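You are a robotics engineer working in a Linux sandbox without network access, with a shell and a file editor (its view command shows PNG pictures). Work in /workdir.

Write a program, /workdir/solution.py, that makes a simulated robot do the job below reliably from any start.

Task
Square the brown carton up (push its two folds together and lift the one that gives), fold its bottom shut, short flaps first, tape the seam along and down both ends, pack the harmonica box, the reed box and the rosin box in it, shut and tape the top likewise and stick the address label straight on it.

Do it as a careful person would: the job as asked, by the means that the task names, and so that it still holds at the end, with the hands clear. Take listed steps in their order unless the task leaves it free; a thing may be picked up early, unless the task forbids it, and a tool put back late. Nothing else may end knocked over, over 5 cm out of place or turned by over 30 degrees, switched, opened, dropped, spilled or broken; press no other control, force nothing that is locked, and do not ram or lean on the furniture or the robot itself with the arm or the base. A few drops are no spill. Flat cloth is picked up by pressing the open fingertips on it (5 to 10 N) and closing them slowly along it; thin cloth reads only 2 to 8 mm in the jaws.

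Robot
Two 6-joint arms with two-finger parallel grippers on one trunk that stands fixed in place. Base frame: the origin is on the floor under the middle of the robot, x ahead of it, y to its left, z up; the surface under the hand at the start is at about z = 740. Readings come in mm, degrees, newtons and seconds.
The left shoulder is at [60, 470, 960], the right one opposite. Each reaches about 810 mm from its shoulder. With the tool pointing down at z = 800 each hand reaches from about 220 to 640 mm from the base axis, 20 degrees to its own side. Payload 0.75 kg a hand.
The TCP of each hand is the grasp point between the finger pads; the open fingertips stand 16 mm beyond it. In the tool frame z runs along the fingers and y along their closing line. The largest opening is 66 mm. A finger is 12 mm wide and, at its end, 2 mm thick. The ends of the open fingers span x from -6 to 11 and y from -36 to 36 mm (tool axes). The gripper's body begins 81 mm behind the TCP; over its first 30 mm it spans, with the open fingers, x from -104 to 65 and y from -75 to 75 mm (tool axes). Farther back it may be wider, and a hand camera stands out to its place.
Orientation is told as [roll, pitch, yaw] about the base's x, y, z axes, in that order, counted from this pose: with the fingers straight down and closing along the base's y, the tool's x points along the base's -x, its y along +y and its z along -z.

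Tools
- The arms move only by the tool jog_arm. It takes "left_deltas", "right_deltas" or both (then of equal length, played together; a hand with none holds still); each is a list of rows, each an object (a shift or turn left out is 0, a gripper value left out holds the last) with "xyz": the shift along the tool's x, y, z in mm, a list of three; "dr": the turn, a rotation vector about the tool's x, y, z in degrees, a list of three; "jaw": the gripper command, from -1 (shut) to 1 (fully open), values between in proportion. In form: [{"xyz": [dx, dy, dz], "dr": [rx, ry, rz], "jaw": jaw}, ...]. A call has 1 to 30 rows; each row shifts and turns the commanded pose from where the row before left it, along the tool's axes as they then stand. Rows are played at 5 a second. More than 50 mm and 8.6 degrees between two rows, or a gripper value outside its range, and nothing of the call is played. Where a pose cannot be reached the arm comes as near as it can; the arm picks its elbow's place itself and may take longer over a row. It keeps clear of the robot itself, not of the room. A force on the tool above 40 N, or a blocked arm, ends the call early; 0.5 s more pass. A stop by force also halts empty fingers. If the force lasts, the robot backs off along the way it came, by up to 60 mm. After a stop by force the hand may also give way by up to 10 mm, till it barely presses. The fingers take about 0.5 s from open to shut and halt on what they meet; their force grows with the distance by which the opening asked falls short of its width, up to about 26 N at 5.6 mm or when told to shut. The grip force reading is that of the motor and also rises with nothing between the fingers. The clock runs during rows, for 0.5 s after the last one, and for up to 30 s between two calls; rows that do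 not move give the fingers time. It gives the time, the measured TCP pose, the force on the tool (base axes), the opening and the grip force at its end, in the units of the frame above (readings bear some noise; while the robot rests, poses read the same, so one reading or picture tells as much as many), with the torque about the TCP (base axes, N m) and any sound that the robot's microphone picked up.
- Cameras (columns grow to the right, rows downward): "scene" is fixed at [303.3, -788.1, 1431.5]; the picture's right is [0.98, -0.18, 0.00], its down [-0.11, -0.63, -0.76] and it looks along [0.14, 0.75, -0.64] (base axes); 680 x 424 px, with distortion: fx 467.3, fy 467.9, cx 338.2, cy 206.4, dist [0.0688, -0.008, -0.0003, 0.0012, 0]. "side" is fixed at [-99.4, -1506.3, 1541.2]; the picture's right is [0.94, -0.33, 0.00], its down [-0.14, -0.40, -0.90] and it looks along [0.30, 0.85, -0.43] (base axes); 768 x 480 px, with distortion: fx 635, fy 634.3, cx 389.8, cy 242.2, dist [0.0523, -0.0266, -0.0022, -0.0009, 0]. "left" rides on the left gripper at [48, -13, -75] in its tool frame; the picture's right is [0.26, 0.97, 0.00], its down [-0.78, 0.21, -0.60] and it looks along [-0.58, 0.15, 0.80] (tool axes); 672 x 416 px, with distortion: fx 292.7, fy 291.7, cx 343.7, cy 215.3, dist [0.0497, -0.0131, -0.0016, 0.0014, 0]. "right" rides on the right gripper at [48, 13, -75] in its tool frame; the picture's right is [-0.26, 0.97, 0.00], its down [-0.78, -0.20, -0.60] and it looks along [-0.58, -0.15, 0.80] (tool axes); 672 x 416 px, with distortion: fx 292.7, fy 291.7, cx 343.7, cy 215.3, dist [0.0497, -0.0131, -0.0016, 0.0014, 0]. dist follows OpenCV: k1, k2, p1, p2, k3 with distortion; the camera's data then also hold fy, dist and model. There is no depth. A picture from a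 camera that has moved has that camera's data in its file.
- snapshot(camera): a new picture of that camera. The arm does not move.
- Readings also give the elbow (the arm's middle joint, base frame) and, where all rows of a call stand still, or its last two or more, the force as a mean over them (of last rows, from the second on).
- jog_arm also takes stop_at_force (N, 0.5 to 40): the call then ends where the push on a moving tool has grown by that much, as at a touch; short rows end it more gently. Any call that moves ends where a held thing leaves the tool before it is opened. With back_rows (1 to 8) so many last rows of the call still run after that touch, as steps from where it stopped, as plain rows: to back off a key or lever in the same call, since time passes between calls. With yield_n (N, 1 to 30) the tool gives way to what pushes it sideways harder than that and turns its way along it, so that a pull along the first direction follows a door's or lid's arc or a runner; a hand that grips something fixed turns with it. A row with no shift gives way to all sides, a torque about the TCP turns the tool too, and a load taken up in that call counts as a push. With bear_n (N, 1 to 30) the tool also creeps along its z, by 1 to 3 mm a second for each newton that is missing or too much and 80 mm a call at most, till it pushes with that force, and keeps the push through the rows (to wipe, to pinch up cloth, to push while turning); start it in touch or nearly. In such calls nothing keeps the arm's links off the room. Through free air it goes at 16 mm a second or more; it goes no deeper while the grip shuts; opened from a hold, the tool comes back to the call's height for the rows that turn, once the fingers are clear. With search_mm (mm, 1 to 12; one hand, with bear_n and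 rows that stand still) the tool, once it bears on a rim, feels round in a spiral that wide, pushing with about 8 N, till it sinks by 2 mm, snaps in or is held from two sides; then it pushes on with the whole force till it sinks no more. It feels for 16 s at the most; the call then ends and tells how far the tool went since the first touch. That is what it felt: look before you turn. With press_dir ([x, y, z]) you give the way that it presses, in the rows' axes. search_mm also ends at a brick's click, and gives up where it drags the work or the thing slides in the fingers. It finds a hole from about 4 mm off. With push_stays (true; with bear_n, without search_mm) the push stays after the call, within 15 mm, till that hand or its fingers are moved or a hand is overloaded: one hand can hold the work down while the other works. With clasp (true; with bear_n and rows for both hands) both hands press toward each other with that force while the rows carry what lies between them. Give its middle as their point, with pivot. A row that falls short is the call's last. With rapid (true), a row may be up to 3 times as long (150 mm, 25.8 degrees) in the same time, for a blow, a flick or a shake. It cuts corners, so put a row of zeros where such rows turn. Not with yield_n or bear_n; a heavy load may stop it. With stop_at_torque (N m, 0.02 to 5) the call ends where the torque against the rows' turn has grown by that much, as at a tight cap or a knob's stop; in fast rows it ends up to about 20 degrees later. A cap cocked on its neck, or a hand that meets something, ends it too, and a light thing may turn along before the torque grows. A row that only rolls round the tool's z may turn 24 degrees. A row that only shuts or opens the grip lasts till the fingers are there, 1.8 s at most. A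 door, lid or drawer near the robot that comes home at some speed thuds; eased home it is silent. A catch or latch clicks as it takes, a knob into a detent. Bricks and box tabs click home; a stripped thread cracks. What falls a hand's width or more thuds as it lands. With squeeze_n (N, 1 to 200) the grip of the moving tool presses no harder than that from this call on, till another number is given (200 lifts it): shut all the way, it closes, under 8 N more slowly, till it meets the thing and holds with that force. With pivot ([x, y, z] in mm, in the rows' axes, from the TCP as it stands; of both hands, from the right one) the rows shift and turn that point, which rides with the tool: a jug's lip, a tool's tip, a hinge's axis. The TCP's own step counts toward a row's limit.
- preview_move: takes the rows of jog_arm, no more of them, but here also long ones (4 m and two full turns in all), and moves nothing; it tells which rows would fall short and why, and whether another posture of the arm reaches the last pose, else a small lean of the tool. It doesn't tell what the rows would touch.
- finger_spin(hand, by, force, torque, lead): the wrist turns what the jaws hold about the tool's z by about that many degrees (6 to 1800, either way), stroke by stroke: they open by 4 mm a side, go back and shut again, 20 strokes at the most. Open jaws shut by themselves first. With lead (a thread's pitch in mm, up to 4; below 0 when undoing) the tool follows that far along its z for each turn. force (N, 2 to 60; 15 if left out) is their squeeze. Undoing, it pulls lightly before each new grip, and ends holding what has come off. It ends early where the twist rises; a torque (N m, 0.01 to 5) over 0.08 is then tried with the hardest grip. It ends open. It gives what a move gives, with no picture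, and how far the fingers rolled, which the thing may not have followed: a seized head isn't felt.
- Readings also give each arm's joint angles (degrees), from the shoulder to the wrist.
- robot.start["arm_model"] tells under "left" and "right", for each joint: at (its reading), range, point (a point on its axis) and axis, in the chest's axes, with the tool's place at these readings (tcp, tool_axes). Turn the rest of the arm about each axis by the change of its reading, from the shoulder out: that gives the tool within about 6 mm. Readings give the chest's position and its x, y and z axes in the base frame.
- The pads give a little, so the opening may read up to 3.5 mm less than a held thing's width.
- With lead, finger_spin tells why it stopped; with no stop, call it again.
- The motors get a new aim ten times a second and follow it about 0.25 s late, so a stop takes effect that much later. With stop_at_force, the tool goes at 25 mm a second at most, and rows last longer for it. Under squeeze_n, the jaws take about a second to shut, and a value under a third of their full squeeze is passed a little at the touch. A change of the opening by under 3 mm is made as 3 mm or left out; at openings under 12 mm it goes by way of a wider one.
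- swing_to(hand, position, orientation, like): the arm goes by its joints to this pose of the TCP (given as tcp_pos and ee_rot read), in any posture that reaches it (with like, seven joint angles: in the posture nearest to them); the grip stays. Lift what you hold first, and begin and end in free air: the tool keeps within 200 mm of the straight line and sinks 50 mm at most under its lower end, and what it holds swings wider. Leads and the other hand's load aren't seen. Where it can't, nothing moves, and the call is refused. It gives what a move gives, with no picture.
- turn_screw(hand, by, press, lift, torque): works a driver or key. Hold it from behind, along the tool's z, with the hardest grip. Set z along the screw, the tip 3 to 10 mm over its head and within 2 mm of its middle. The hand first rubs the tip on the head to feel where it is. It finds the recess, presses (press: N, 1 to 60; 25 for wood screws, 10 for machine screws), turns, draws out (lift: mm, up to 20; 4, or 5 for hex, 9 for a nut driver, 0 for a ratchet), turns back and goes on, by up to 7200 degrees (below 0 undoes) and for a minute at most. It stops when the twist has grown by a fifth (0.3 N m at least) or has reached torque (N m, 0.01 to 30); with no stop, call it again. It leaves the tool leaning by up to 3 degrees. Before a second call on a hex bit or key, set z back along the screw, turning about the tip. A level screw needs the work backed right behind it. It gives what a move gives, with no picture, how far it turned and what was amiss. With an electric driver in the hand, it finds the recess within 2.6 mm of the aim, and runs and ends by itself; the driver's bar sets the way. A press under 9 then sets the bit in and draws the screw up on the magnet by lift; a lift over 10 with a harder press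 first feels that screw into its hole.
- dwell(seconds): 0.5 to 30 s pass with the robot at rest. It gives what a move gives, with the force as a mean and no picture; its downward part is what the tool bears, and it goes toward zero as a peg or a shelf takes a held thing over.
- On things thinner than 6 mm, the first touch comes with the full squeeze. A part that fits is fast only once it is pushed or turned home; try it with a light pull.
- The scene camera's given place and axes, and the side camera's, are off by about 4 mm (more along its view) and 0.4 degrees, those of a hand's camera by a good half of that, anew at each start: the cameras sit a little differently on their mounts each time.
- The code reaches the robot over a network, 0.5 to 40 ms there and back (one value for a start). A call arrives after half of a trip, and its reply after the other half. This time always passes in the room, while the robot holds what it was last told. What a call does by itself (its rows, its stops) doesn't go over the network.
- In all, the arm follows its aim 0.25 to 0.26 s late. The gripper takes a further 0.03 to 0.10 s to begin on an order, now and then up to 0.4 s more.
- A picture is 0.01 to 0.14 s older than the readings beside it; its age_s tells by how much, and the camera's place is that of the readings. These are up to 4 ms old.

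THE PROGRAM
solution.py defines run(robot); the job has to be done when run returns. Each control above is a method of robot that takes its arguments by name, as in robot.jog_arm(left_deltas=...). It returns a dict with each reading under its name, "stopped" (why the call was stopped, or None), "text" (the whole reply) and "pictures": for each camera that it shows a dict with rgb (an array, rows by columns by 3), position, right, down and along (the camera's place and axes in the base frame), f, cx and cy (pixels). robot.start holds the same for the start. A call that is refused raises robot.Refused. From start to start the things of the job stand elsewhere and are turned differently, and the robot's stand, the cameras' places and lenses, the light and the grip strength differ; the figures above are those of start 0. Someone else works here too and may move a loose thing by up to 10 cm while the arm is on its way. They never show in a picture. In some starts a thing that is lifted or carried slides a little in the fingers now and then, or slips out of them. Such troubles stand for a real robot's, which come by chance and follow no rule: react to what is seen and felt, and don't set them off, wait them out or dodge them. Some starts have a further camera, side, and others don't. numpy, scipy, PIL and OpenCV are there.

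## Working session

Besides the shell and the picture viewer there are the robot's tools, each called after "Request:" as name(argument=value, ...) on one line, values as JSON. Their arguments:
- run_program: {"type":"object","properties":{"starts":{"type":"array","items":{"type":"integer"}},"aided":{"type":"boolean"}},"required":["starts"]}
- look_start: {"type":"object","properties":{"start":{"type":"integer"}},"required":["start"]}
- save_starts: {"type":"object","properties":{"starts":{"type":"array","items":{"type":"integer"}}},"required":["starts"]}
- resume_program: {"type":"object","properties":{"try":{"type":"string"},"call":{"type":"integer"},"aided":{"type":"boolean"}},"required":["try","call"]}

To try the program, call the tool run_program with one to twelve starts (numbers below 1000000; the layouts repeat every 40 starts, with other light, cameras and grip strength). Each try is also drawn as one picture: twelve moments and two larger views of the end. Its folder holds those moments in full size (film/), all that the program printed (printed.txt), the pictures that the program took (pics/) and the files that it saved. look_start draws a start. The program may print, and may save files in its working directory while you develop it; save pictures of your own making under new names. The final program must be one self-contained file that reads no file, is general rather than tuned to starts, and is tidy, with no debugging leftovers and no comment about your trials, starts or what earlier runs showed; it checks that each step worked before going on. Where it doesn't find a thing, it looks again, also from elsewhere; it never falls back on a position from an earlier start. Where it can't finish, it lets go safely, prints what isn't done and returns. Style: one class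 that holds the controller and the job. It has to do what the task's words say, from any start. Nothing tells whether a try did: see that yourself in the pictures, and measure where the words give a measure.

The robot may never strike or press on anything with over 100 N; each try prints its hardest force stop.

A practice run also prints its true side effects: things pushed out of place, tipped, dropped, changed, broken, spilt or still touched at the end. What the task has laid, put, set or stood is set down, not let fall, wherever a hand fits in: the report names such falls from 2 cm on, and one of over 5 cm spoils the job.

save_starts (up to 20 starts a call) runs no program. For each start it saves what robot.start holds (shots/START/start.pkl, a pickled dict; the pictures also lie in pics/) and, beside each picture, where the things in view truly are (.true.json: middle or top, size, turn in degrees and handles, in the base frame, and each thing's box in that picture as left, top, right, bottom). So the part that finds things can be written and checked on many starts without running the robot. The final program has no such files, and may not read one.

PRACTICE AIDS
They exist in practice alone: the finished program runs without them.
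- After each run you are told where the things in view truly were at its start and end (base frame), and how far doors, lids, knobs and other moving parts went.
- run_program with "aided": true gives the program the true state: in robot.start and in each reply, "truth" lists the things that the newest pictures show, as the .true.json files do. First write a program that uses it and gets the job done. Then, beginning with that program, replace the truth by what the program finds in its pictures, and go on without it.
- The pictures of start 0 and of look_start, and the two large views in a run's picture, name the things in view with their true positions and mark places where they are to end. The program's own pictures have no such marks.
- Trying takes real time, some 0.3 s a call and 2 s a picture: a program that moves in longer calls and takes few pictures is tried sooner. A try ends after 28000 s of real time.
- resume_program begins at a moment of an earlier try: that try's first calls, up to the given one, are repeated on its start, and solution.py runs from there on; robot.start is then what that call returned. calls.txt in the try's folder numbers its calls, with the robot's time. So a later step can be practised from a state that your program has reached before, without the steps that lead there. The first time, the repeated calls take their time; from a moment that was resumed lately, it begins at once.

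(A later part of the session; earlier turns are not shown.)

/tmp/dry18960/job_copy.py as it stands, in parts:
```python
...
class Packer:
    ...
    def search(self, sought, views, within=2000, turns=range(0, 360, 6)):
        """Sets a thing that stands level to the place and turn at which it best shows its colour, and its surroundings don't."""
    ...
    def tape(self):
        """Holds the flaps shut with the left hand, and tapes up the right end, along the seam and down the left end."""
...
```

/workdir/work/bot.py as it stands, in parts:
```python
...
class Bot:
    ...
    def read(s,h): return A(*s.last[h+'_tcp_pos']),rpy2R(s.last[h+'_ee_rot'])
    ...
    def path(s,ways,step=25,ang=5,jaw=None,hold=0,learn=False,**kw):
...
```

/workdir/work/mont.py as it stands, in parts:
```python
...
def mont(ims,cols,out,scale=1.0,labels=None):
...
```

```bash
cd /workdir/work; cat mont.py; cat > pic.py <<'EOF'
import sys,glob,os;sys.path.insert(0,'/workdir/work')
from mont import *
def pics(run,start):
    d=f'/workdir/runs/{run}_start{start}'
    snaps=[int(l.split()[0]) for l in open(d+'/calls.txt') if 'snapshot' in l]
    P=[f for f in sorted(glob.glob(d+'/pics/*.png'),key=lambda f:int(f.split('/')[-1].split('_')[0])) if '/000_' not in f]
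    return dict(zip(snaps[len(snaps)-len(P):],P)) if len(P)<=len(snaps) else dict(zip(snaps,P[len(P)-len(snaps):]))
def get(run,start,n,cam):
    P=pics(run,start); return P[max(k for k in P if k<=n and cam in os.path.basename(P[k]))]
if __name__=='__main__':
    # pic.py cols scale crop|- run:start:call:cam ...
    I=[];N=[]
    for a in sys.argv[4:]:
        run,start,ns,cam=a.split(':')[:4]
        for n in ns.split(','):
            i=Image.open(get(run,start,int(n),cam)).convert('RGB'); crop=(a.split(':')+[sys.argv[3]])[4]
            I.append(i if crop=='-' else i.crop([int(v) for v in crop.split(',')])); N.append(f'{start}:{n}')
    mont(I,int(sys.argv[1]),'/workdir/work/c1.png',float(sys.argv[2]),N)
EOF
python3 - <<'EOF'
import sys; sys.path.insert(0,'/workdir/work')
from pic import *
P=pics('057',0); print(len(P),len(glob.glob('/workdir/runs/057_start0/pics/*.png')),[(k,os.path.basename(v)) for k,v in P.items() if 395<k<420])
EOF
python3 pic.py 3 0.8 - 057:0:406,491,577:right 057:7:448,533,959:right
```

```text
import pickle,sys,numpy as np
from PIL import Image, ImageDraw
def mont(ims,cols,out,scale=1.0,labels=None):
    ims=[i if isinstance(i,Image.Image) else Image.fromarray(i) for i in ims]
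    ims=[i.resize((int(i.width*scale),int(i.height*scale)),Image.LANCZOS) for i in ims]
    w=max(i.width for i in ims);h=max(i.height for i in ims)
    rows=(len(ims)+cols-1)//cols
    M=Image.new('RGB',(w*cols,h*rows))
    for k,i in enumerate(ims):
        M.paste(i,((k%cols)*w,(k//cols)*h))
        if labels: ImageDraw.Draw(M).text(((k%cols)*w+3,(k//cols)*h+3),str(labels[k]),fill=(255,255,0))
    M.save(out)
275 279 [(396, '421_right.png'), (397, '422_scene.png'), (398, '423_side.png'), (403, '428_scene.png'), (404, '429_side.png'), (405, '430_right.png'), (406, '431_left.png'), (408, '433_scene.png'), (411, '436_scene.png'), (419, '444_scene.png')]
```

View /workdir/work/c1.png

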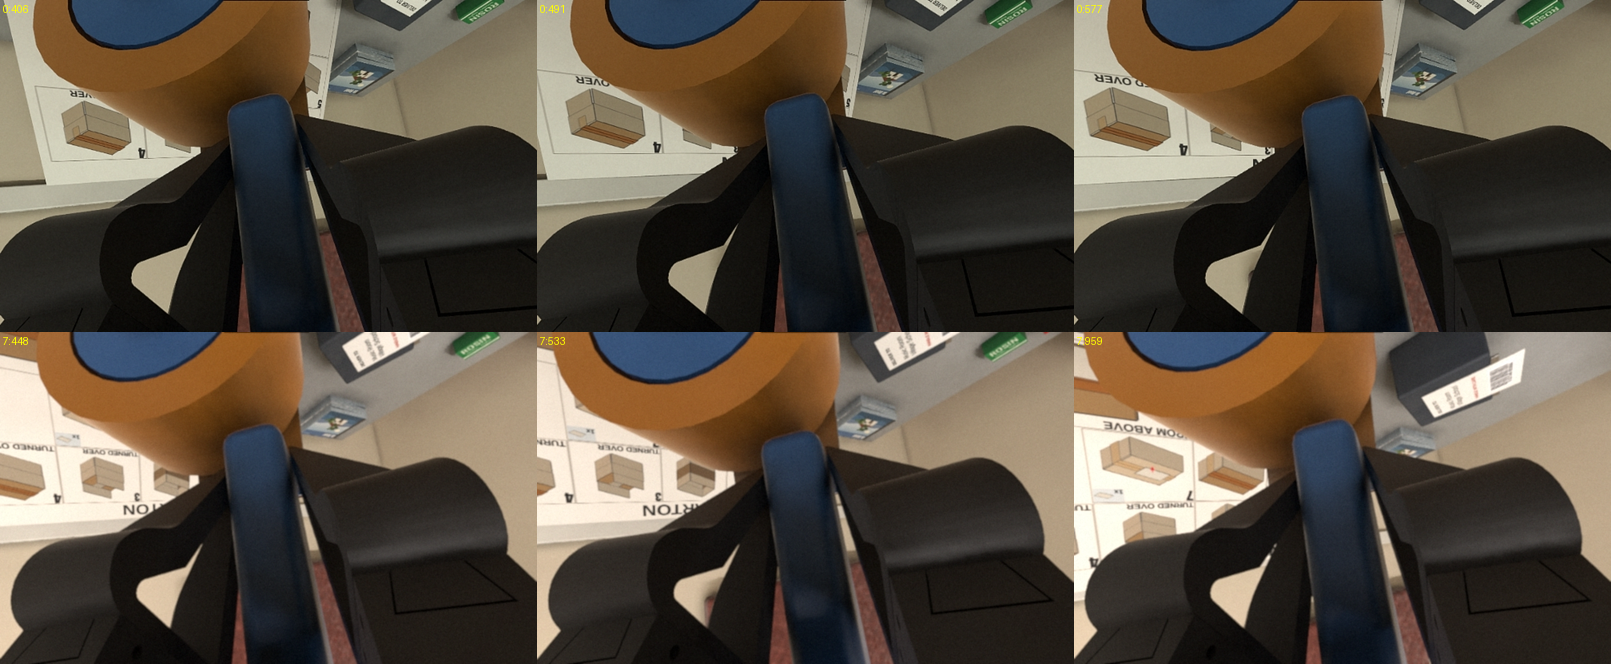

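```bash
cd /workdir/work; python3 pic.py 4 1.6 190,20,440,220 057:0:408,411,419,429,579,582,590,600:scene 057:7:535,538,547,557:scene
```

```text
(no output)
```

View /workdir/work/c1.png

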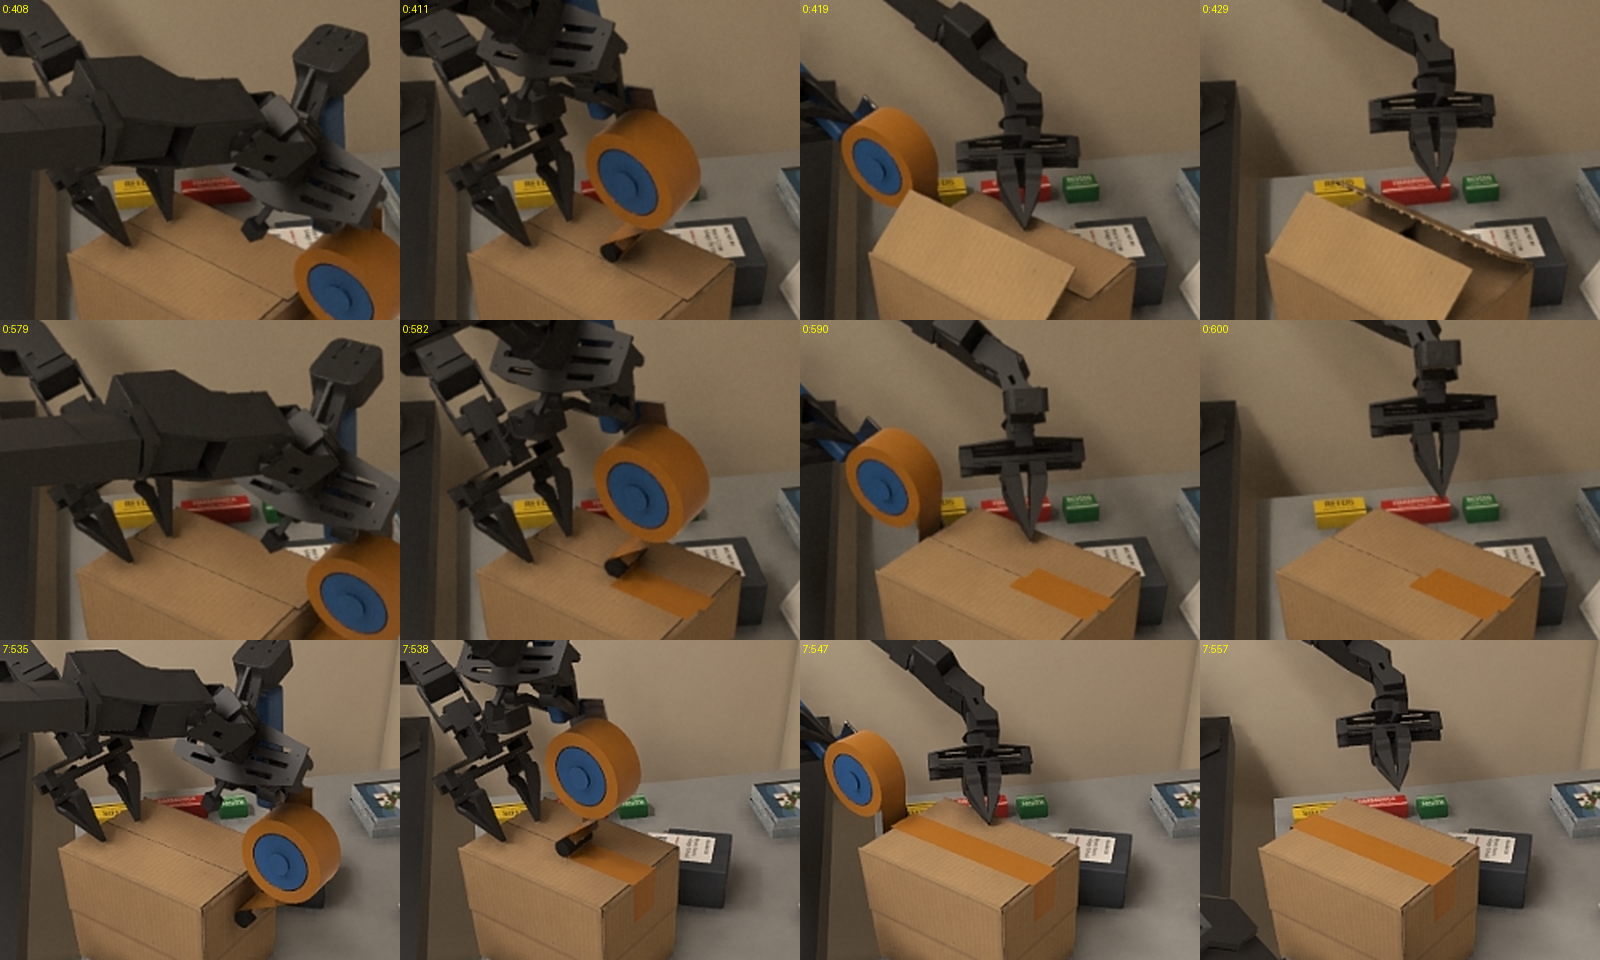

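```bash
cd /workdir/runs; python3 - <<'EOF'
import re,glob,numpy as np
for d in sorted(glob.glob('057_start*')):
    L=open(d+'/log.txt').read().splitlines(); cur=None
    for i,l in enumerate(L):
        w=l.split(' ')[0]
        if w=='lifted': cur=[d[9:],l.split()[1]]; g=re.search(r"\('blue ', \[(.*?)\], (.*?), (.*?)\)",L[i+1]); cur.append('lift tilt %s'%(g and g[3]))
        if w in('on','half','second') and cur:
            g=re.search(r"\('blue ', \[(.*?)\], (.*?), (.*?)\)",L[i+1]); c=re.search(r"carton \[(.*?)\] (\S+)",L[i+1])
            r=re.search(r"R p\[(.*?)\] e\[(.*?)\] F\[(.*?)\]",l); p=np.array(r[1].split(),float)
            a=np.radians((float(c[2])+90)%180-90); R=np.array([[np.cos(a),-np.sin(a),0],[np.sin(a),np.cos(a),0],[0,0,1]])
            gc=np.array(g[1].split(','),float) if g else p*np.nan
            cur.append('%s y%s t%s d%s e%s'%(w[:2],g and round(float(g[2])-np.degrees(a)),g and g[3][:-2],((gc-p)@R).round().astype(int),(np.array(r[2].split(),float)@R).round().astype(int)))
        if 'SOUND' in l and cur: cur.append(l.split()[1]+l.split()[-1])
        if cur and ('TROUBLE' in l or 'tape right end' in l): 
            if len(cur)>3: print(*cur,'=>', 'OPEN' if 'sprung' in l else l if 'TROUB' in l else [x.split('[')[1].split()[0][:2] for x in L[i-4:i+1] if 'tape ' in x])
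            cur=None
EOF
```

```text
0 #396 lift tilt 8 on y69 t d[ 25   3 -38] e[16 -2  1] ha y37 t d[ 28   4 -36] e[ 3  2 15] se y8 t d[ 47   3 -10] e[-11  -6   5] => OPEN
0 #481 lift tilt 8 on y62 t d[ 25   3 -37] e[16 -4  1] ha y34 t d[ 30   5 -34] e[ 4  0 16] se y9 t d[47  5 -9] e[-11  -7   6] => OPEN
0 #567 lift tilt 8 on y66 t d[ 25   4 -38] e[16 -4 -1] ha y31 t d[ 28   3 -36] e[ 5 -1 17] #587snap se y8 t d[ 47   4 -10] e[-11  -7   3] => ['41', '45', '47', '49']
11 #321 lift tilt 4 on y49 t d[ 17   0 -38] e[14 -1  1] ha y15 t d[ 23   0 -33] e[ 3  2 14] se y5 t d[ 40   0 -10] e[-13  -7   6] #345snap => ['60', '44', '73', '52']
11 #669 lift tilt 8 on y60 t d[ 17   1 -39] e[15 -2  0] ha y23 t d[ 26   1 -35] e[ 4  2 18] se y9 t d[ 43   1 -13] e[-14  -7   5] => OPEN
17 #459 lift tilt 4 on y66 t d[ 19  -3 -41] e[17 -4  2] ha y20 t d[ 25  -3 -37] e[ 3 -1 16] se y3 t d[ 44  -3 -11] e[-13  -5   5] #484snap => ['76', '62', '69', '64']
17 #818 lift tilt 3 on y68 t d[ 21   0 -42] e[18 -4  0] ha y29 t d[ 27   2 -39] e[ 7  3 20] se y9 t d[ 46   2 -13] e[-16  -5   6] => OPEN
17 #905 lift tilt 1 on y26 t d[ 21  -2 -39] e[19 -5 -1] ha y2 t d[ 27  -2 -37] e[ 7  2 17] se y1 t d[ 45  -2 -12] e[-13  -5   3] #931snap => ['76', '65', '70', '57']
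2 #348 lift tilt 7 on y61 t d[ 24  -4 -45] e[12 -1  0] ha y9 t d[ 36  -3 -37] e[ 3  2 19] se y2 t d[ 55  -8 -18] e[-14  -7   5] #372snap => ['41', '46', '71', '49']
3 #338 lift tilt 5 on y74 t d[ 23  -2 -39] e[14 -1  0] ha y12 t d[ 29  -5 -36] e[ 3  1 13] se y1 t d[48 -5 -8] e[-13  -6   4] #362snap => ['74', '67', '72', '66']
3 #689 lift tilt 1 on y33 t d[ 23  -4 -37] e[15 -2 -1] ha y0 t d[ 29  -5 -34] e[ 1  4 16] se y0 t d[47 -4 -6] e[-18  -5   3] #714snap => ['74', '57', '72', '63']
5 #385 lift tilt 7 on y61 t d[ 19  -2 -37] e[16 -1  0] ha y35 t d[ 22  -2 -35] e[ 3  3 16] se y8 t d[ 41  -4 -12] e[-11  -4   2] => OPEN
5 #469 lift tilt 6 on y61 t d[ 19  -4 -37] e[19 -1 -1] ha y9 t d[ 27  -5 -32] e[ 6  3 14] se y2 t d[ 43  -9 -13] e[-11  -1  -2] #493snap => ['76', '73', '73', '47']
5 #771 lift tilt 6 on y54 t d[ 21  -3 -37] e[13 -1  0] ha y32 t d[ 23  -3 -35] e[ 0  7 17] se y5 t d[ 43  -5 -12] e[-13  -3  -1] #796snap => OPEN
5 #855 lift tilt 6 on y56 t d[ 19  -4 -37] e[16 -1 -1] ha y29 t d[ 23  -4 -35] e[ 2  6 17] se y5 t d[ 44  -6 -13] e[-12  -2   0] #880snap => OPEN
5 #940 lift tilt 6 on y58 t d[ 20  -4 -37] e[20 -3  1] ha y32 t d[ 22  -5 -35] e[ 5  7 17] se y6 t d[ 42  -5 -12] e[-12  -1   3] #966snap => OPEN
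5 #1049 lift tilt 6 on y57 t d[ 20  -2 -38] e[16 -2  1] ha y34 t d[ 23  -3 -36] e[ 3  3 17] se y7 t d[ 44  -4 -13] e[-11  -3   1] #1073snap => OPEN
6 #344 lift tilt 1 on y30 t d[ 23   0 -37] e[19 -2  2] ha y8 t d[ 27   0 -34] e[ 3  2 15] se y0 t d[45  1 -8] e[-12  -6   3] #368snap => ['75', '65', '72', '68']
6 #701 lift tilt 2 on y31 t d[ 23  -2 -36] e[20 -1 -1] ha y0 t d[ 28  -1 -35] e[ 2  5 16] se y-1 t d[45  0 -8] e[-13  -4  -1] #727snap => ['74', '62', '72', '62']
7 #438 lift tilt 8 on y66 t d[ 17  -1 -39] e[16 -3  1] ha y37 t d[ 22   0 -36] e[ 3  1 17] se y9 t d[ 41  -1 -12] e[-13  -7   4] => OPEN
7 #523 lift tilt 1 on y16 t d[ 17  -4 -37] e[18 -5  2] ha y7 t d[ 21  -3 -36] e[ 3 -1 16] se y0 t d[ 40  -5 -12] e[-12  -7   5] #548snap => ['74', '63', '70', '67']
7 #949 lift tilt 3 on y55 t d[ 17  -7 -40] e[16 -5 -1] ha y-1 t d[ 22  -8 -37] e[ 3  1 15] se y0 t d[ 42  -9 -13] e[-13  -7   3] #975snap => ['73', '65', '71', '62']
```

```bash
cd /workdir/runs; grep -A1 "^lifted\|^before" 057_start7/log.txt | grep -o "^lifted #[0-9]*\|^before #[0-9]*\|R p.*\|('blue.*" | tr '\n' ' ' | sed 's/lifted/\nlifted/g' | cut -c1-260; cd ../work;  python3 pic.py 2 1.0 - 057:7:438,523,448,533:right; python3 - <<'EOF'
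import sys; sys.path.insert(0,'/workdir/work')
from pic import *
for n in (438,523,448,533): print(get('057',7,n,'right'))
EOF
```

```text
lifted #316 R p[ 534 -677  913] e[ 0  0 -3] F[  1   0 -10] g21.7 ('blue ', [560.0, -648.0, 915.0], 23.0, 2) 
lifted #368 R p[ 537 -679  914] e[-1  0 -2] F[ 0  0 -9] g21.7 ('blue ', [562.0, -649.0, 917.0], 23.0, 2) 
lifted #438 R p[ 538 -681  913] e[ 0  0 -3] F[-1  0 -9] g21.8 ('blue ', [565.0, -650.0, 912.0], 24.0, 8) before #448 R p[ 515 -266 1061] e[-2  1 -2] F[ 3 -1 -6] g21.8 ('blue ', [526.0, -279.0, 1023.0], 24.0, 98) 
lifted #523 R p[ 540 -686  914] e[-1  0 -2] F[  0   0 -10] g21.7 ('blue ', [565.0, -656.0, 916.0], 24.0, 1) before #533 R p[ 527 -258 1062] e[-1  0 -3] F[ 1  0 -9] g21.7 ('blue ', [536.0, -272.0, 1024.0], -26.0, 91) 
lifted #823 R p[ 544 -689  913] e[ 0  0 -3] F[ 1 -1 -9] g21.8 ('blue ', [570.0, -658.0, 912.0], 24.0, 8) 
lifted #874 R p[ 545 -692  913] e[ 0  0 -3] F[ -1   0 -10] g21.8 ('blue ', [571.0, -661.0, 916.0], 24.0, 7) 
lifted #949 R p[ 545 -689  914] e[ 1  1 -2] F[ 0  0 -9] g21.8 ('blue ', [572.0, -659.0, 920.0], 23.0, 3) before #959 R p[ 533 -259  975] e[-3  1 -3] F[-5 -2 -6] g21.8 ('blue ', [540.0, -276.0, 935.0], 16.0, 93) 
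/workdir/runs/057_start7/pics/463_right.png
/workdir/runs/057_start7/pics/548_right.png
/workdir/runs/057_start7/pics/472_right.png
/workdir/runs/057_start7/pics/557_right.png
```

View /workdir/work/c1.png

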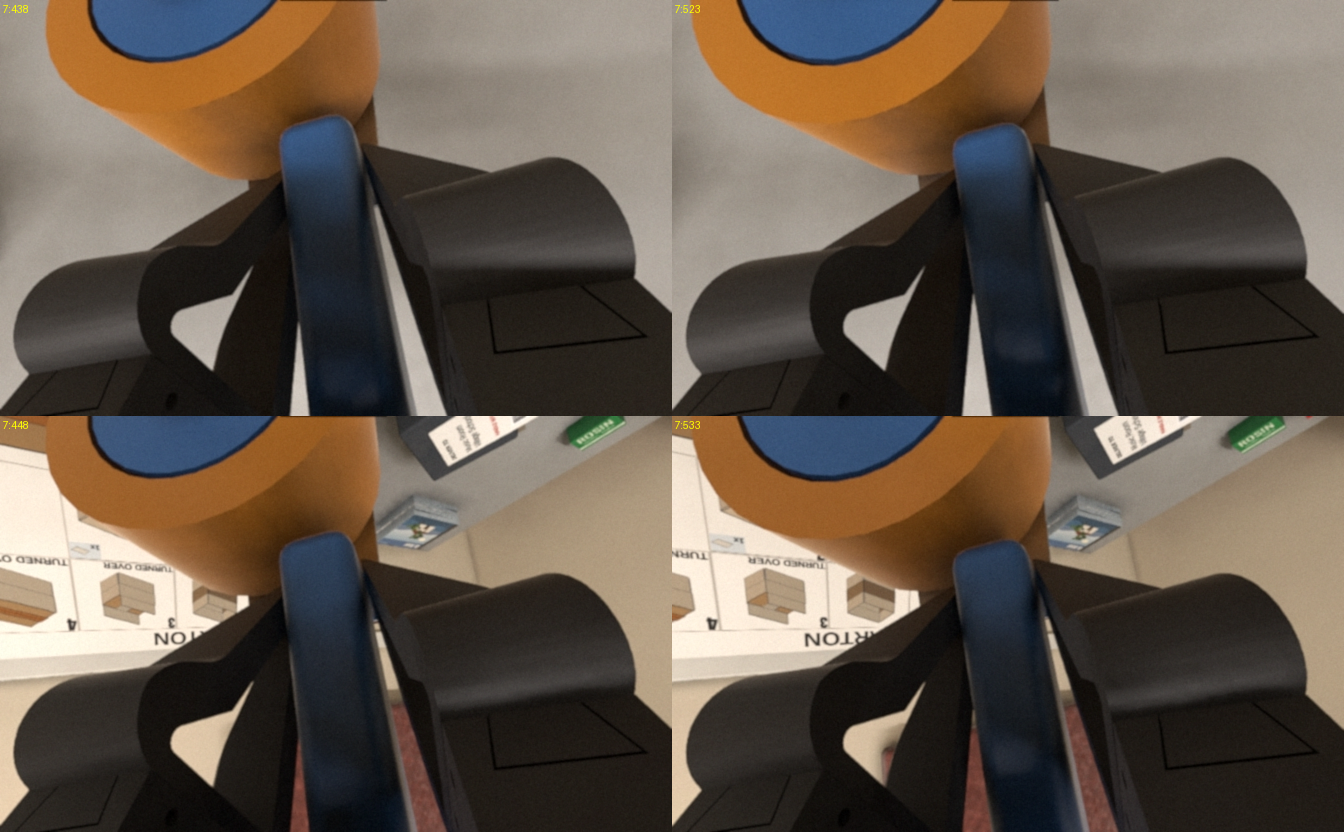

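```bash
cd /workdir/work
sed -i 's/grep -v "choose"/grep -v "chosen"/' sec; ./sec 057 13 "slide|square" 210 | head -32; ./sec 057 4 "square" 210 | head -12; ./sec 057 2 "pack the reed" 200 | head -30
```

```text
== s4 #124 t=222 09:20 slide the flat carton clear
 case7/2 carton flat_s (468,-305,-77) err [1.8 2.2 0.4] a0.73 tilt 0 
dragged #133 L p[560 280 827] e[ 1 -1 2] F[ 2 -1 -3] g66.1 R p[ 395 -201 768] e[12 -3 8] F[6 1 5] g0 | [377, -131, 742] -76 0 lw=2 rw=2
 case8/4 carton flat_s (398,-213,-76) err [-0.2 -0.1 -0.1] a0.86 tilt 0 
== s5 #141 t=248 09:21 slide the flat carton clear
 case9/2 carton flat_s (398,-213,-76) err [ 2. 0.8 -0.3] a0.91 tilt 0 
dragged #151 L p[272 52 999] e[-4 2 -2] F[ 2 -3 -1] g66.1 R p[ 409 -203 768] e[ 12 -10 9] F[ 4 -4 12] g0 | [388, -119, 742] -76 0 lw=2 rw=2
 case10/4 carton flat_s (409,-201,-76) err [ 0.6 0.8 -0.4] a0.84 tilt 0 
== s6 #159 t=271 09:21 square the carton
 case11/2 carton flat_s (409,-201,-76) err [ 0.7 0.8 -0.3] a0.92 tilt 0 
 case12/2 carton flat_s (409,-201,-76) err [ 0.8 1. -0.3] a0.88 tilt 0 
 touch left -0.31157983038644943
 touch right -1.1704469457118876
in #169 L p[363 11 755] e[3 2 4] F[-6 9 9] g0 R p[ 456 -417 758] e[ 0 -8 1] F[ 4 -4 -1] g0 | [388, -119, 742] -76 0 lw=2 rw=2
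65 #172 L p[362 8 755] e[5 3 4] F[ 2 -1 2] g0 R p[ 435 -317 909] e[ 4 -8 1] F[ 6 -4 1] g0 | [387, -121, 742] -76 0 lw=65 rw=65
poked #175 L p[361 8 755] e[5 3 4] F[ 2 -1 0] g0 R p[ 460 -423 888] e[ 0 0 -1] F[ 0 1 -5] g0 | [387, -120, 742] -76 0 lw=15 rw=15
70 #181 L p[361 9 755] e[5 3 4] F[0 0 1] g0 R p[ 427 -264 912] e[ 4 -9 3] F[ 0 -4 1] g66.1 | [389, -120, 742] -75 0 lw=70 rw=70
 STOP #182 stopped in row 4 (left hand): the force on the tool passed its limit at 40 N (the readings are from after the stop); the commanded pose is now the measured one
 TROUBLE a move was stopped: stopped in row 4 (left hand): the force on the tool passed its limit at 40 N (the readings are from after the stop); the commanded pose is now the measured one
 case13/4 carton tube_s (374,-118,-58) [14.5] err [ 2.2 1.3 -0.5] [0.] a0.90 tilt 0 
== s7 #194 t=333 09:23 square the carton
 WHY left (90,) ['q4 -133..-32 q5 7..12 q6 -48..52 q3>98 q2<44 shelf -15 first 7', 'jump']
 WHY left (-90,) ['jump', 'q4 44..148 q5 -11..-6 q6 -49..53 q3>98 q2<44 table 10 first 7']
 TROUBLE there is no room or reach for the next move
 case14/4 carton tube_s (374,-118,-58) [14.5] err [ 1.6 1.8 -0.4] [0.] a0.92 tilt 0 
== s8 #206 t=348 09:23 square the carton
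 WHY left (90,) ['q4 -133..-32 q5 7..12 q6 -47..52 q3>98 q2<44 shelf -15 first 7', 'jump']
 WHY left (-90,) ['jump', 'q4 44..148 q5 -11..-6 q6 -49..53 q3>98 q2<44 table 10 first 7']
 TROUBLE there is no room or reach for the next move
 case15/4 carton tube_s (374,-118,-58) [14.5] err [ 2.6 0.7 -0.5] [0.] a0.86 tilt 0 
== s9 #218 t=363 09:23 square the carton

== s5 #157 t=264 09:21 square the carton
 case11/2 carton flat_s (386,-243,-84) err [-2.1 0.4 0.6] a0.74 tilt 0 
 case12/2 carton flat_s (386,-243,-84) err [-2.1 0.2 0.5] a0.75 tilt 0 
 touch left -0.7119193218917417
 touch right -0.9252366484591903
in #168 L p[366 -26 754] e[5 2 4] F[-5 10 6] g0 R p[ 400 -457 758] e[-1 -1 0] F[ 3 -2 -4] g0 | [377, -158, 742] -84 0 lw=2
65 #171 L p[366 -28 754] e[9 4 4] F[ 3 -2 2] g0 R p[ 393 -359 910] e[ 2 -5 2] F[ 6 -3 0] g0 | [377, -157, 742] -83 0 lw=65 rw=65
poked #174 L p[366 -28 754] e[9 4 4] F[ 2 -1 1] g0 R p[ 402 -471 888] e[-1 0 -1] F[ 0 1 -5] g0 | [377, -156, 742] -84 0 lw=15 rw=15
70 #180 L p[365 -28 754] e[8 4 4] F[2 0 2] g0 R p[ 392 -305 912] e[ 3 -7 3] F[-4 -5 3] g66 | [379, -156, 742] -83 0 ftf=0 lw=70 rw=70
 STOP #181 stopped in row 4 (left hand): the force on the tool passed its limit at 40 N (the readings are from after the stop); the commanded pose is now the measured one
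 TROUBLE a move was stopped: stopped in row 4 (left hand): the force on the tool passed its limit at 40 N (the readings are from after the stop); the commanded pose is now the measured one

== s12 #438 t=865 09:35 pack the reed box
 reed box left [-0.2 0. -1. ] score 9
 case33/3 reed box (322,289,-0) err [-1. 2.2 -0.1] a0.71 tilt 0 
 case34/3 reed box (322,289,-0) err [-0.4 2.2 0. ] a0.66 tilt 0 
gripped #454 L p[322 293 764] e[-2 2 -1] F[0 0 5] g50.8 R p[ 349 -470 1090] e[-1 -1 -5] F[ 0 -1 0] g66 | [416, -38, 792] -84 90 bbf=90 btf=1 fbf=90 ftf=0 lbf=90 lw=90 rbf=90
 STOP #455 stopped in row 8 (left hand): the held thing left the tool; the commanded pose is now the measured one
 TROUBLE a move was stopped: stopped in row 8 (left hand): the held thing left the tool; the commanded pose is now the measured one
 STOP #463 stopped in row 3 (left hand): the force on the tool passed its limit at 42 N (the readings are from after the stop); the commanded pose is now the measured one
FAILED t_down
 self.go(hand, poses[-1], step=4)
 ~~~~~~~^^^^^^^^^^^^^^^^^^^^^^^^^
 File "/workdir/runs/057_start2/job_copy.py", line 630, in go
 self.follow({hand: poses}, **options)
 ~~~~~~~~~~~^^^^^^^^^^^^^^^^^^^^^^^^^^
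 File "/workdir/runs/057_start2/job_copy.py", line 627, in follow
 self.play_joints({h: path[1:] for h, path in found[0].items()}, **options)
 ~~~~~~~~~~~~~~~~^^^^^^^^^^^^^^^^^^^^^^^^^^^^^^^^^^^^^^^^^^^^^^^^^^^^^^^^^^
 File "/workdir/runs/057_start2/job_copy.py", line 581, in play_joints
 self.jog(rows, **options)
 ~~~~~~~~^^^^^^^^^^^^^^^^^
 File "/workdir/runs/057_start2/job_copy.py", line 593, in jog
 raise RuntimeError("a move was stopped: " + stopped)
RuntimeError: a move was stopped: stopped in row 3 (left hand): the force on the tool passed its limit at 42 N (the readings are from after the stop); the commanded pose is now the measured one

end #465 L p[322 291 783] e[-1 0 0] F[1 0 4] g0 R p[ 330 -470 1162] e[-3 0 5] F[3 1 2] g66 | [416, -38, 792] -84 90 bbf=90 btf=1 fbf=90 ftf=0 lbf=90 lw=90 rbf=90 ('reed ', [326, 291, 753], 6, 0)
```

```bash
cd /workdir/work; grep -n -B3 -A22 "held thing left" ../runs/057_start17/log.txt | grep -v chosen | cut -c1-200 | sed 's/L p.*R p/R p/' | grep -v "^[0-9]*- *carton" | head -24; grep -A1 "^down" ../runs/057_start17/log.txt | grep -o "('blue.*" | head -3; ./sec 057 0 "turn|move the carton|pack" 190 | grep -v "TROUBLE no hand" | head -40
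```

```text
137-    case27/3 gun  (440,-654,6)  err [-1.4  1.   1.1]  a0.71 tilt 0 
138-    case28/3 gun  (440,-654,6)  err [-1.   0.6  1.2]  a0.69 tilt 0 
139:  STOP #366 stopped in row 18 (right hand): the held thing left the tool; the commanded pose is now the measured one
140:   TROUBLE a move was stopped: stopped in row 18 (right hand): the held thing left the tool; the commanded pose is now the measured one
143-    case29/4 carton upturn (360,-110,-48) [53.4 88.9 53.4 88.9] err [-1.2 -0.9  0.4] [-0.  1.  0.  1.] a0.79 tilt 90 
144-== s12 #377 t=703 09:30 tape the bottom
146-    case30/2 carton upturn (360,-110,-48) [53.4 88.9 53.4 88.9] err [-1.  -1.7  0.4] [-0.  1.  0.  1.] a0.79 tilt 90 
147-near #386 R p[ 386 -181  948] e[3 2 4] F[6 3 4] g0.0
149-both #389 R p[ 385 -182  947] e[2 2 4] F[4 2 4] g0.0
151-held #391 R p[ 384 -184 1002] e[ 1  0 -1] F[ 0 -1 -4] g0.0
154-    case31/3 gun  (400,-705,13)  err [-1.9 -0.7  2.7]  a0.68 tilt 0 
155-   TROUBLE the gun has moved
158-    case32/4 carton upturn (362,-97,-46) [53.4 88.7 53.4 88.8] err [-1.8 -0.3  0.1] [0. 1. 0. 1.] a0.76 tilt 90 
159-== s13 #406 t=754 09:32 move the carton for work on its bottom
161-    case33/2 carton upturn (362,-97,-46) [53.4 88.7 53.4 88.8] err [-1.6 -2.  -0. ] [-3.  1.  0.  1.] a0.74 tilt 90 
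162-towed #416 R p[ 184 -247 1242] e[-3 -2  3] F[ 1 -1 -1] g65.8
('blue ', [402.0, -702.0, 772.0], 13.0, 1)
('blue ', [403.0, -698.0, 771.0], 13.0, 1)
('blue ', [412.0, -697.0, 774.0], 14.0, 2)

== s13 #616 t=1137 09:43 turn the carton over
 case45/2 carton upturn (396,-109,-45) [90.2 90.4 90.3 90.1] err [-2.2 -0.6 -1.7] [-0. -0. -0. -0.] a0.77 tilt 90 
dragged #627 L p[386 8 946] e[-10 -13 12] F[ 3 -12 8] g0 R p[ 313 -191 944] e[4 2 6] F[5 4 5] g0 | [287, -123, 876] -72 90 bbf=90 fbf=90 ftf=-2 lbf=90 ltf=0 lw=87 rbf=90 rtf=0 rw=87
 case46/4 carton upturn (366,-98,-73) [90.2 90.4 90.3 90.1] err [-4.6 -1.7 0.2] [-0. -0. -0. -0.] a0.83 tilt 90 
 case47/2 carton upturn (366,-98,-73) [90.2 90.4 90.3 90.1] err [-4.2 -1.6 0.5] [-0. -0. -0. -0.] a0.85 tilt 90 
clasp #644 L p[313 33 852] e[-1 8 -8] F[-10 19 6] g66.1 R p[ 401 -233 848] e[ 16 -22 -2] F[ 8 -14 2] g65.8 | [282, -125, 877] -71 90 bbf=90 fbf=90 ftf=0 lbf=90 ltf=0 lw=87 rbf=90 rtf=0 rw=87
carried #648 L p[300 88 819] e[ 8 10 2] F[-9 21 13] g66.1 R p[ 379 -178 816] e[ 22 -20 7] F[ 0 -16 11] g65.8 | [421, -22, 792] -75 90 bbf=90 btf=1 fbf=90 ftf=0 lbf=90 ltf=0 lw=88 rbf=90 rtf=
 case48/4 carton uprigh (336,-44,-74) [ 1.1 -0.1 -0.6 0.3] err [-4. -0.4 -0.5] [-0. 0. -0. 2.] a0.83 tilt 90 
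== s14 #657 t=1232 09:45 move the carton for work on its top
 case49/2 carton uprigh (336,-44,-74) [ 1.1 -0.1 -0.6 0.3] err [-4.2 0.8 -0.3] [ 2. -2. 0. 2.] a0.91 tilt 90 
 TROUBLE the flap isn't in the left hand
 case50/4 carton uprigh (350,-62,-81) [ 1.1 -0.1 -0.6 0.4] err [-5. -0.4 -0.2] [ 1. 1. -0. 2.] a0.83 tilt 90 
== s15 #675 t=1262 09:45 pack the reed box
 reed box left [-0.4 0. -0.9] score 8
 case51/3 reed box (342,308,-0) err [-4.9 -0.8 -0.2] a0.75 tilt 0 
 case52/3 reed box (342,308,0) err [-5.2 -0.9 -0.1] a0.80 tilt 0 
gripped #691 L p[338 308 766] e[-1 0 -1] F[ 2 -1 4] g50.7 R p[ 346 -469 1097] e[-1 -1 2] F[-2 0 -2] g65.8 | [436, -48, 792] -81 90 bbf=90 fbf=90 ftf=0 lbf=90 ltf=0 lw=88 rtf=0
down #699 L p[368 -52 789] e[-3 0 2] F[ 2 -2 1] g50.7 R p[ 346 -470 1098] e[ 0 -1 3] F[-1 1 -2] g65.8 | [436, -48, 792] -81 90 bbf=90 btf=1 fbf=90 ftf=0 lbf=90 ltf=0 lw=88 rbf=90 rw=88 ('ree
 inside reed box 0.06221719457013575
packed #705 L p[ 346 -55 1001] e[0 2 3] F[-4 7 -3] g65.8 R p[ 346 -470 1098] e[ 0 -1 3] F[0 0 0] g65.8 | [436, -48, 792] -81 90 bbf=90 btf=1 fbf=90 ftf=0 lbf=89 ltf=0 lw=88 rtf=0 rw=88
== s16 #705 t=1307 09:46 pack the harmonica box
 case53/3 harmonica box (469,289,-180) err [-6.6 -0.3 0.4] a0.65 tilt 0 
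 case54/4 carton uprigh (350,-62,-81) [ 1.1 -0.1 -0.6 0.4] err [-4.9 -1.3 -0.1] [ 1. 0. -1. 1.] a0.83 tilt 90 
== s17 #717 t=1334 09:47 pack the harmonica box
 case55/3 harmonica box (469,289,-180) err [-6.5 -0. 0.2] a0.63 tilt 0 
 case56/4 carton uprigh (350,-62,-81) [ 1.1 -0.1 -0.6 0.4] err [-4.6 -1.4 -0.2] [ 1. -1. -0. 2.] a0.84 tilt 90 
== s18 #729 t=1355 09:47 pack the harmonica box
 case57/3 harmonica box (469,289,180) err [-6.3 -0.1 0.3] a0.63 tilt 0 
 case58/4 carton uprigh (350,-62,-81) [ 1.1 -0.1 -0.6 0.4] err [-4.8 -1.7 -0.2] [ 1. 1. -0. 2.] a0.84 tilt 90 
== s19 #741 t=1375 09:48 pack the harmonica box
 case59/3 harmonica box (469,289,-180) err [-6.5 0.2 0.3] a0.63 tilt 0 
 case60/4 carton uprigh (350,-62,-81) [ 1.1 -0.1 -0.6 0.4] err [-4.6 -1.3 -0.2] [ 1. 0. -0. 2.] a0.84 tilt 90 
FAILED Traceback (most recent call last):
 File "/workdir/work/dev.py", line 96, in go_on
 try: s.work(); log('FINISHED t=%.0f'%s.last['clock'])
 ~~~~~~^^
 File "/workdir/runs/057_start0/job_copy.py", line 1807, in work
 raise RuntimeError(f"it didn't manage to {name}")
RuntimeError: it didn't manage to pack the harmonica box
```

```bash
cd /workdir/work; for s in 3 6 17; do ./sec 057 $s "label" 330 | sed 's/ [a-z][a-z][a-z]*=[-0-9]*//g' | cut -c1-215; done
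```

```text
== s21 #738 t=1378 09:49 take the label
 case55/3 label (521,46,1) err [-0.3 -0.5 0.3] a0.94 tilt 0 
 case56/2 label (521,46,1) err [-0. -0.6 0.3] a0.89 tilt 0 
at label #755 L p[463 52 822] e[0 0 1] F[-5 4 4] g21.8 R p[ 339 -470 1098] e[-1 1 5] F[ 1 -1 -1] g65.8 | [448, -47, 792] -45 90
pinched #757 L p[466 49 831] e[ 4 -3 10] F[-8 7 9] g0 R p[ 339 -470 1098] e[-1 1 5] F[ 0 0 -1] g65.8 | [448, -47, 792] -45 90
peeled #761 L p[444 69 918] e[ 1 2 -4] F[ 5 -4 -5] g0 R p[ 339 -470 1099] e[-1 1 6] F[ 2 0 -1] g65.8 | [448, -47, 792] -45 90 ('addre', [494, 69, 888], -91, 37)
== s22 #761 t=1410 09:50 stick the label on
 swing refused it found no way there; nothing moved
 case57/2 carton uprigh (387,-108,-45) [90.2 90.1 90.3 90.3] err [ 1.2 -0.7 0.3] [-6. -2. -3. -1.] a0.85 tilt 90 
over #774 L p[386 -33 940] e[ 1 1 -6] F[-1 1 -4] g0 R p[ 339 -470 1100] e[-1 1 6] F[2 1 1] g65.8 | [448, -47, 792] -45 90 ('addre', [359, -73, 906], -31, 138)
pressed #780 L p[383 -33 866] e[-2 1 -2] F[0 1 4] g0 R p[ 436 -104 857] e[ 3 5 11] F[ 1 1 10] g0 | [448, -47, 792] -45 90
let go #785 L p[379 38 936] e[-1 0 -5] F[ 3 -5 -3] g9.9 R p[ 436 -104 857] e[ 3 5 11] F[ 1 0 10] g0 | [448, -47, 792] -45 90
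rubbed #796 L p[268 -65 898] e[ 1 1 -4] F[ 0 1 -4] g0 R p[401 -51 917] e[ 1 0 -1] F[-1 -1 -3] g0 | [446, -29, 792] -41 90
 case58/4 carton uprigh (389,-94,-41) [90.3 90. 90.3 90. ] err [ 1.5 -0.9 0.4] [-6. -1. -3. -0.] a0.83 tilt 90 
FINISHED t=1495
end #810 L p[ 347 469 1100] e[ 1 -2 4] F[ 2 -2 -4] g66 R p[ 338 -473 1094] e[-2 -2 1] F[5 2 2] g65.6 | [446, -29, 792] -41 90

== s22 #753 t=1402 09:49 take the label
 case56/3 label (470,120,-0) err [-5.3 1.3 0.1] a0.93 tilt 0 
 case57/2 label (470,120,0) err [-4.9 2.3 0.5] a0.89 tilt 0 
at label #768 L p[406 124 823] e[ 0 0 -1] F[-3 4 2] g21.9 R p[ 346 -472 1094] e[ 1 -1 1] F[4 1 2] g65.7 | [452, -41, 792] -45 90
pinched #770 L p[408 123 830] e[1 0 6] F[-10 8 12] g3 R p[ 346 -472 1094] e[ 1 -1 1] F[2 1 1] g65.7 | [452, -41, 792] -45 90
peeled #774 L p[381 126 919] e[-1 2 -5] F[ 1 0 -4] g0 R p[ 345 -472 1094] e[ 1 -1 1] F[2 1 0] g65.7 | [452, -41, 792] -45 90 ('addre', [429, 123, 878], -90, 47)
== s23 #774 t=1431 09:49 stick the label on
 case58/2 carton uprigh (391,-102,-45) [90.2 90.1 90.3 nan] err [-3. 0.9 0.9] [-2. -1. -1. nan] a0.84 tilt 90 
over #784 L p[374 -30 941] e[ 1 1 -2] F[-2 4 -1] g0 R p[ 345 -472 1094] e[ 1 -1 1] F[1 0 1] g65.7 | [452, -41, 792] -45 90 ('addre', [409, -65, 903], -133, 43)
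pressed #790 L p[375 -30 865] e[2 1 0] F[1 0 5] g0 R p[437 -97 858] e[ 5 5 13] F[-2 -1 11] g0 | [453, -43, 792] -45 90
let go #795 L p[322 20 935] e[ 0 1 -6] F[ 3 -6 -4] g9.9 R p[437 -97 858] e[ 5 5 13] F[ 0 -3 12] g0 | [453, -42, 792] -45 90
rubbed #804 L p[265 -62 897] e[ 0 3 -4] F[ 1 -1 -4] g0 R p[398 -42 914] e[ 0 2 -5] F[-1 0 -4] g0 | [440, -7, 792] -35 90
 case59/4 carton uprigh (390,-78,-35) [90.3 90. 90.3 90. ] err [-1.6 1.3 0.5] [-2. -1. -1. -1.] a0.65 tilt 90 

== s26 #956 t=1710 09:57 take the label
 case74/3 label (553,40,6) err [-3.2 -0.1 -0.2] a0.92 tilt 0 
 case75/2 label (553,40,6) err [-5.3 22.1 -0.6] a0.62 tilt 0 BAD
at label #972 L p[492 47 821] e[-1 -2 2] F[-6 5 3] g21.4 R p[ 343 -471 1094] e[-1 -1 -1] F[2 0 1] g65.8 | [446, -31, 792] -40 90
pinched #974 L p[493 46 822] e[-1 -2 3] F[-9 8 5] g4 R p[ 343 -471 1094] e[-1 -1 -1] F[1 0 0] g65.8 | [446, -31, 792] -40 90
peeled #978 L p[473 58 918] e[ 0 0 -4] F[ 5 -6 -4] g0 R p[ 343 -471 1094] e[-1 -1 -1] F[2 1 1] g65.8 | [446, -31, 792] -40 90 ('addre', [524, 57, 887], -85, 36)
== s27 #978 t=1735 09:58 stick the label on
 case76/2 carton uprigh (390,-97,-40) [90.3 90.2 90.3 90.1] err [-1.2 -0.9 0.7] [-4. -1. -3. -1.] a0.85 tilt 90 
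over #988 L p[380 -22 941] e[-1 0 0] F[0 0 3] g0 R p[ 343 -472 1094] e[-1 -1 -1] F[2 0 1] g65.8 | [446, -31, 792] -40 90 ('addre', [414, -55, 906], -131, 40)
pressed #994 L p[381 -21 867] e[0 1 4] F[-2 1 4] g0.2 R p[438 -87 864] e[ 3 7 18] F[ 0 -3 16] g0 | [446, -31, 792] -40 90
let go #999 L p[367 48 936] e[-1 1 -4] F[ 5 -5 -4] g10.2 R p[437 -88 859] e[ 3 6 14] F[ 0 -2 14] g0 | [446, -31, 792] -40 90
rubbed #1010 L p[267 -66 897] e[ 1 2 -5] F[ 1 0 -4] g0 R p[395 -36 914] e[-2 3 -4] F[ 0 0 -4] g0 | [399, 23, 792] -26 90
 case77/4 carton uprigh (361,-55,-26) [90.3 90. 90.3 90.1] err [-1.8 -1.1 0.4] [-4. -0. -3. -1.] a0.83 tilt 90 
```

```bash
cd /workdir/work; python3 pic.py 4 0.6 - 057:3:755,757,761,774,780,785:left 057:3:774,785:scene 057:6:761,770,774,784,790,795:left 057:6:784,795:scene
```

```text
(no output)
```

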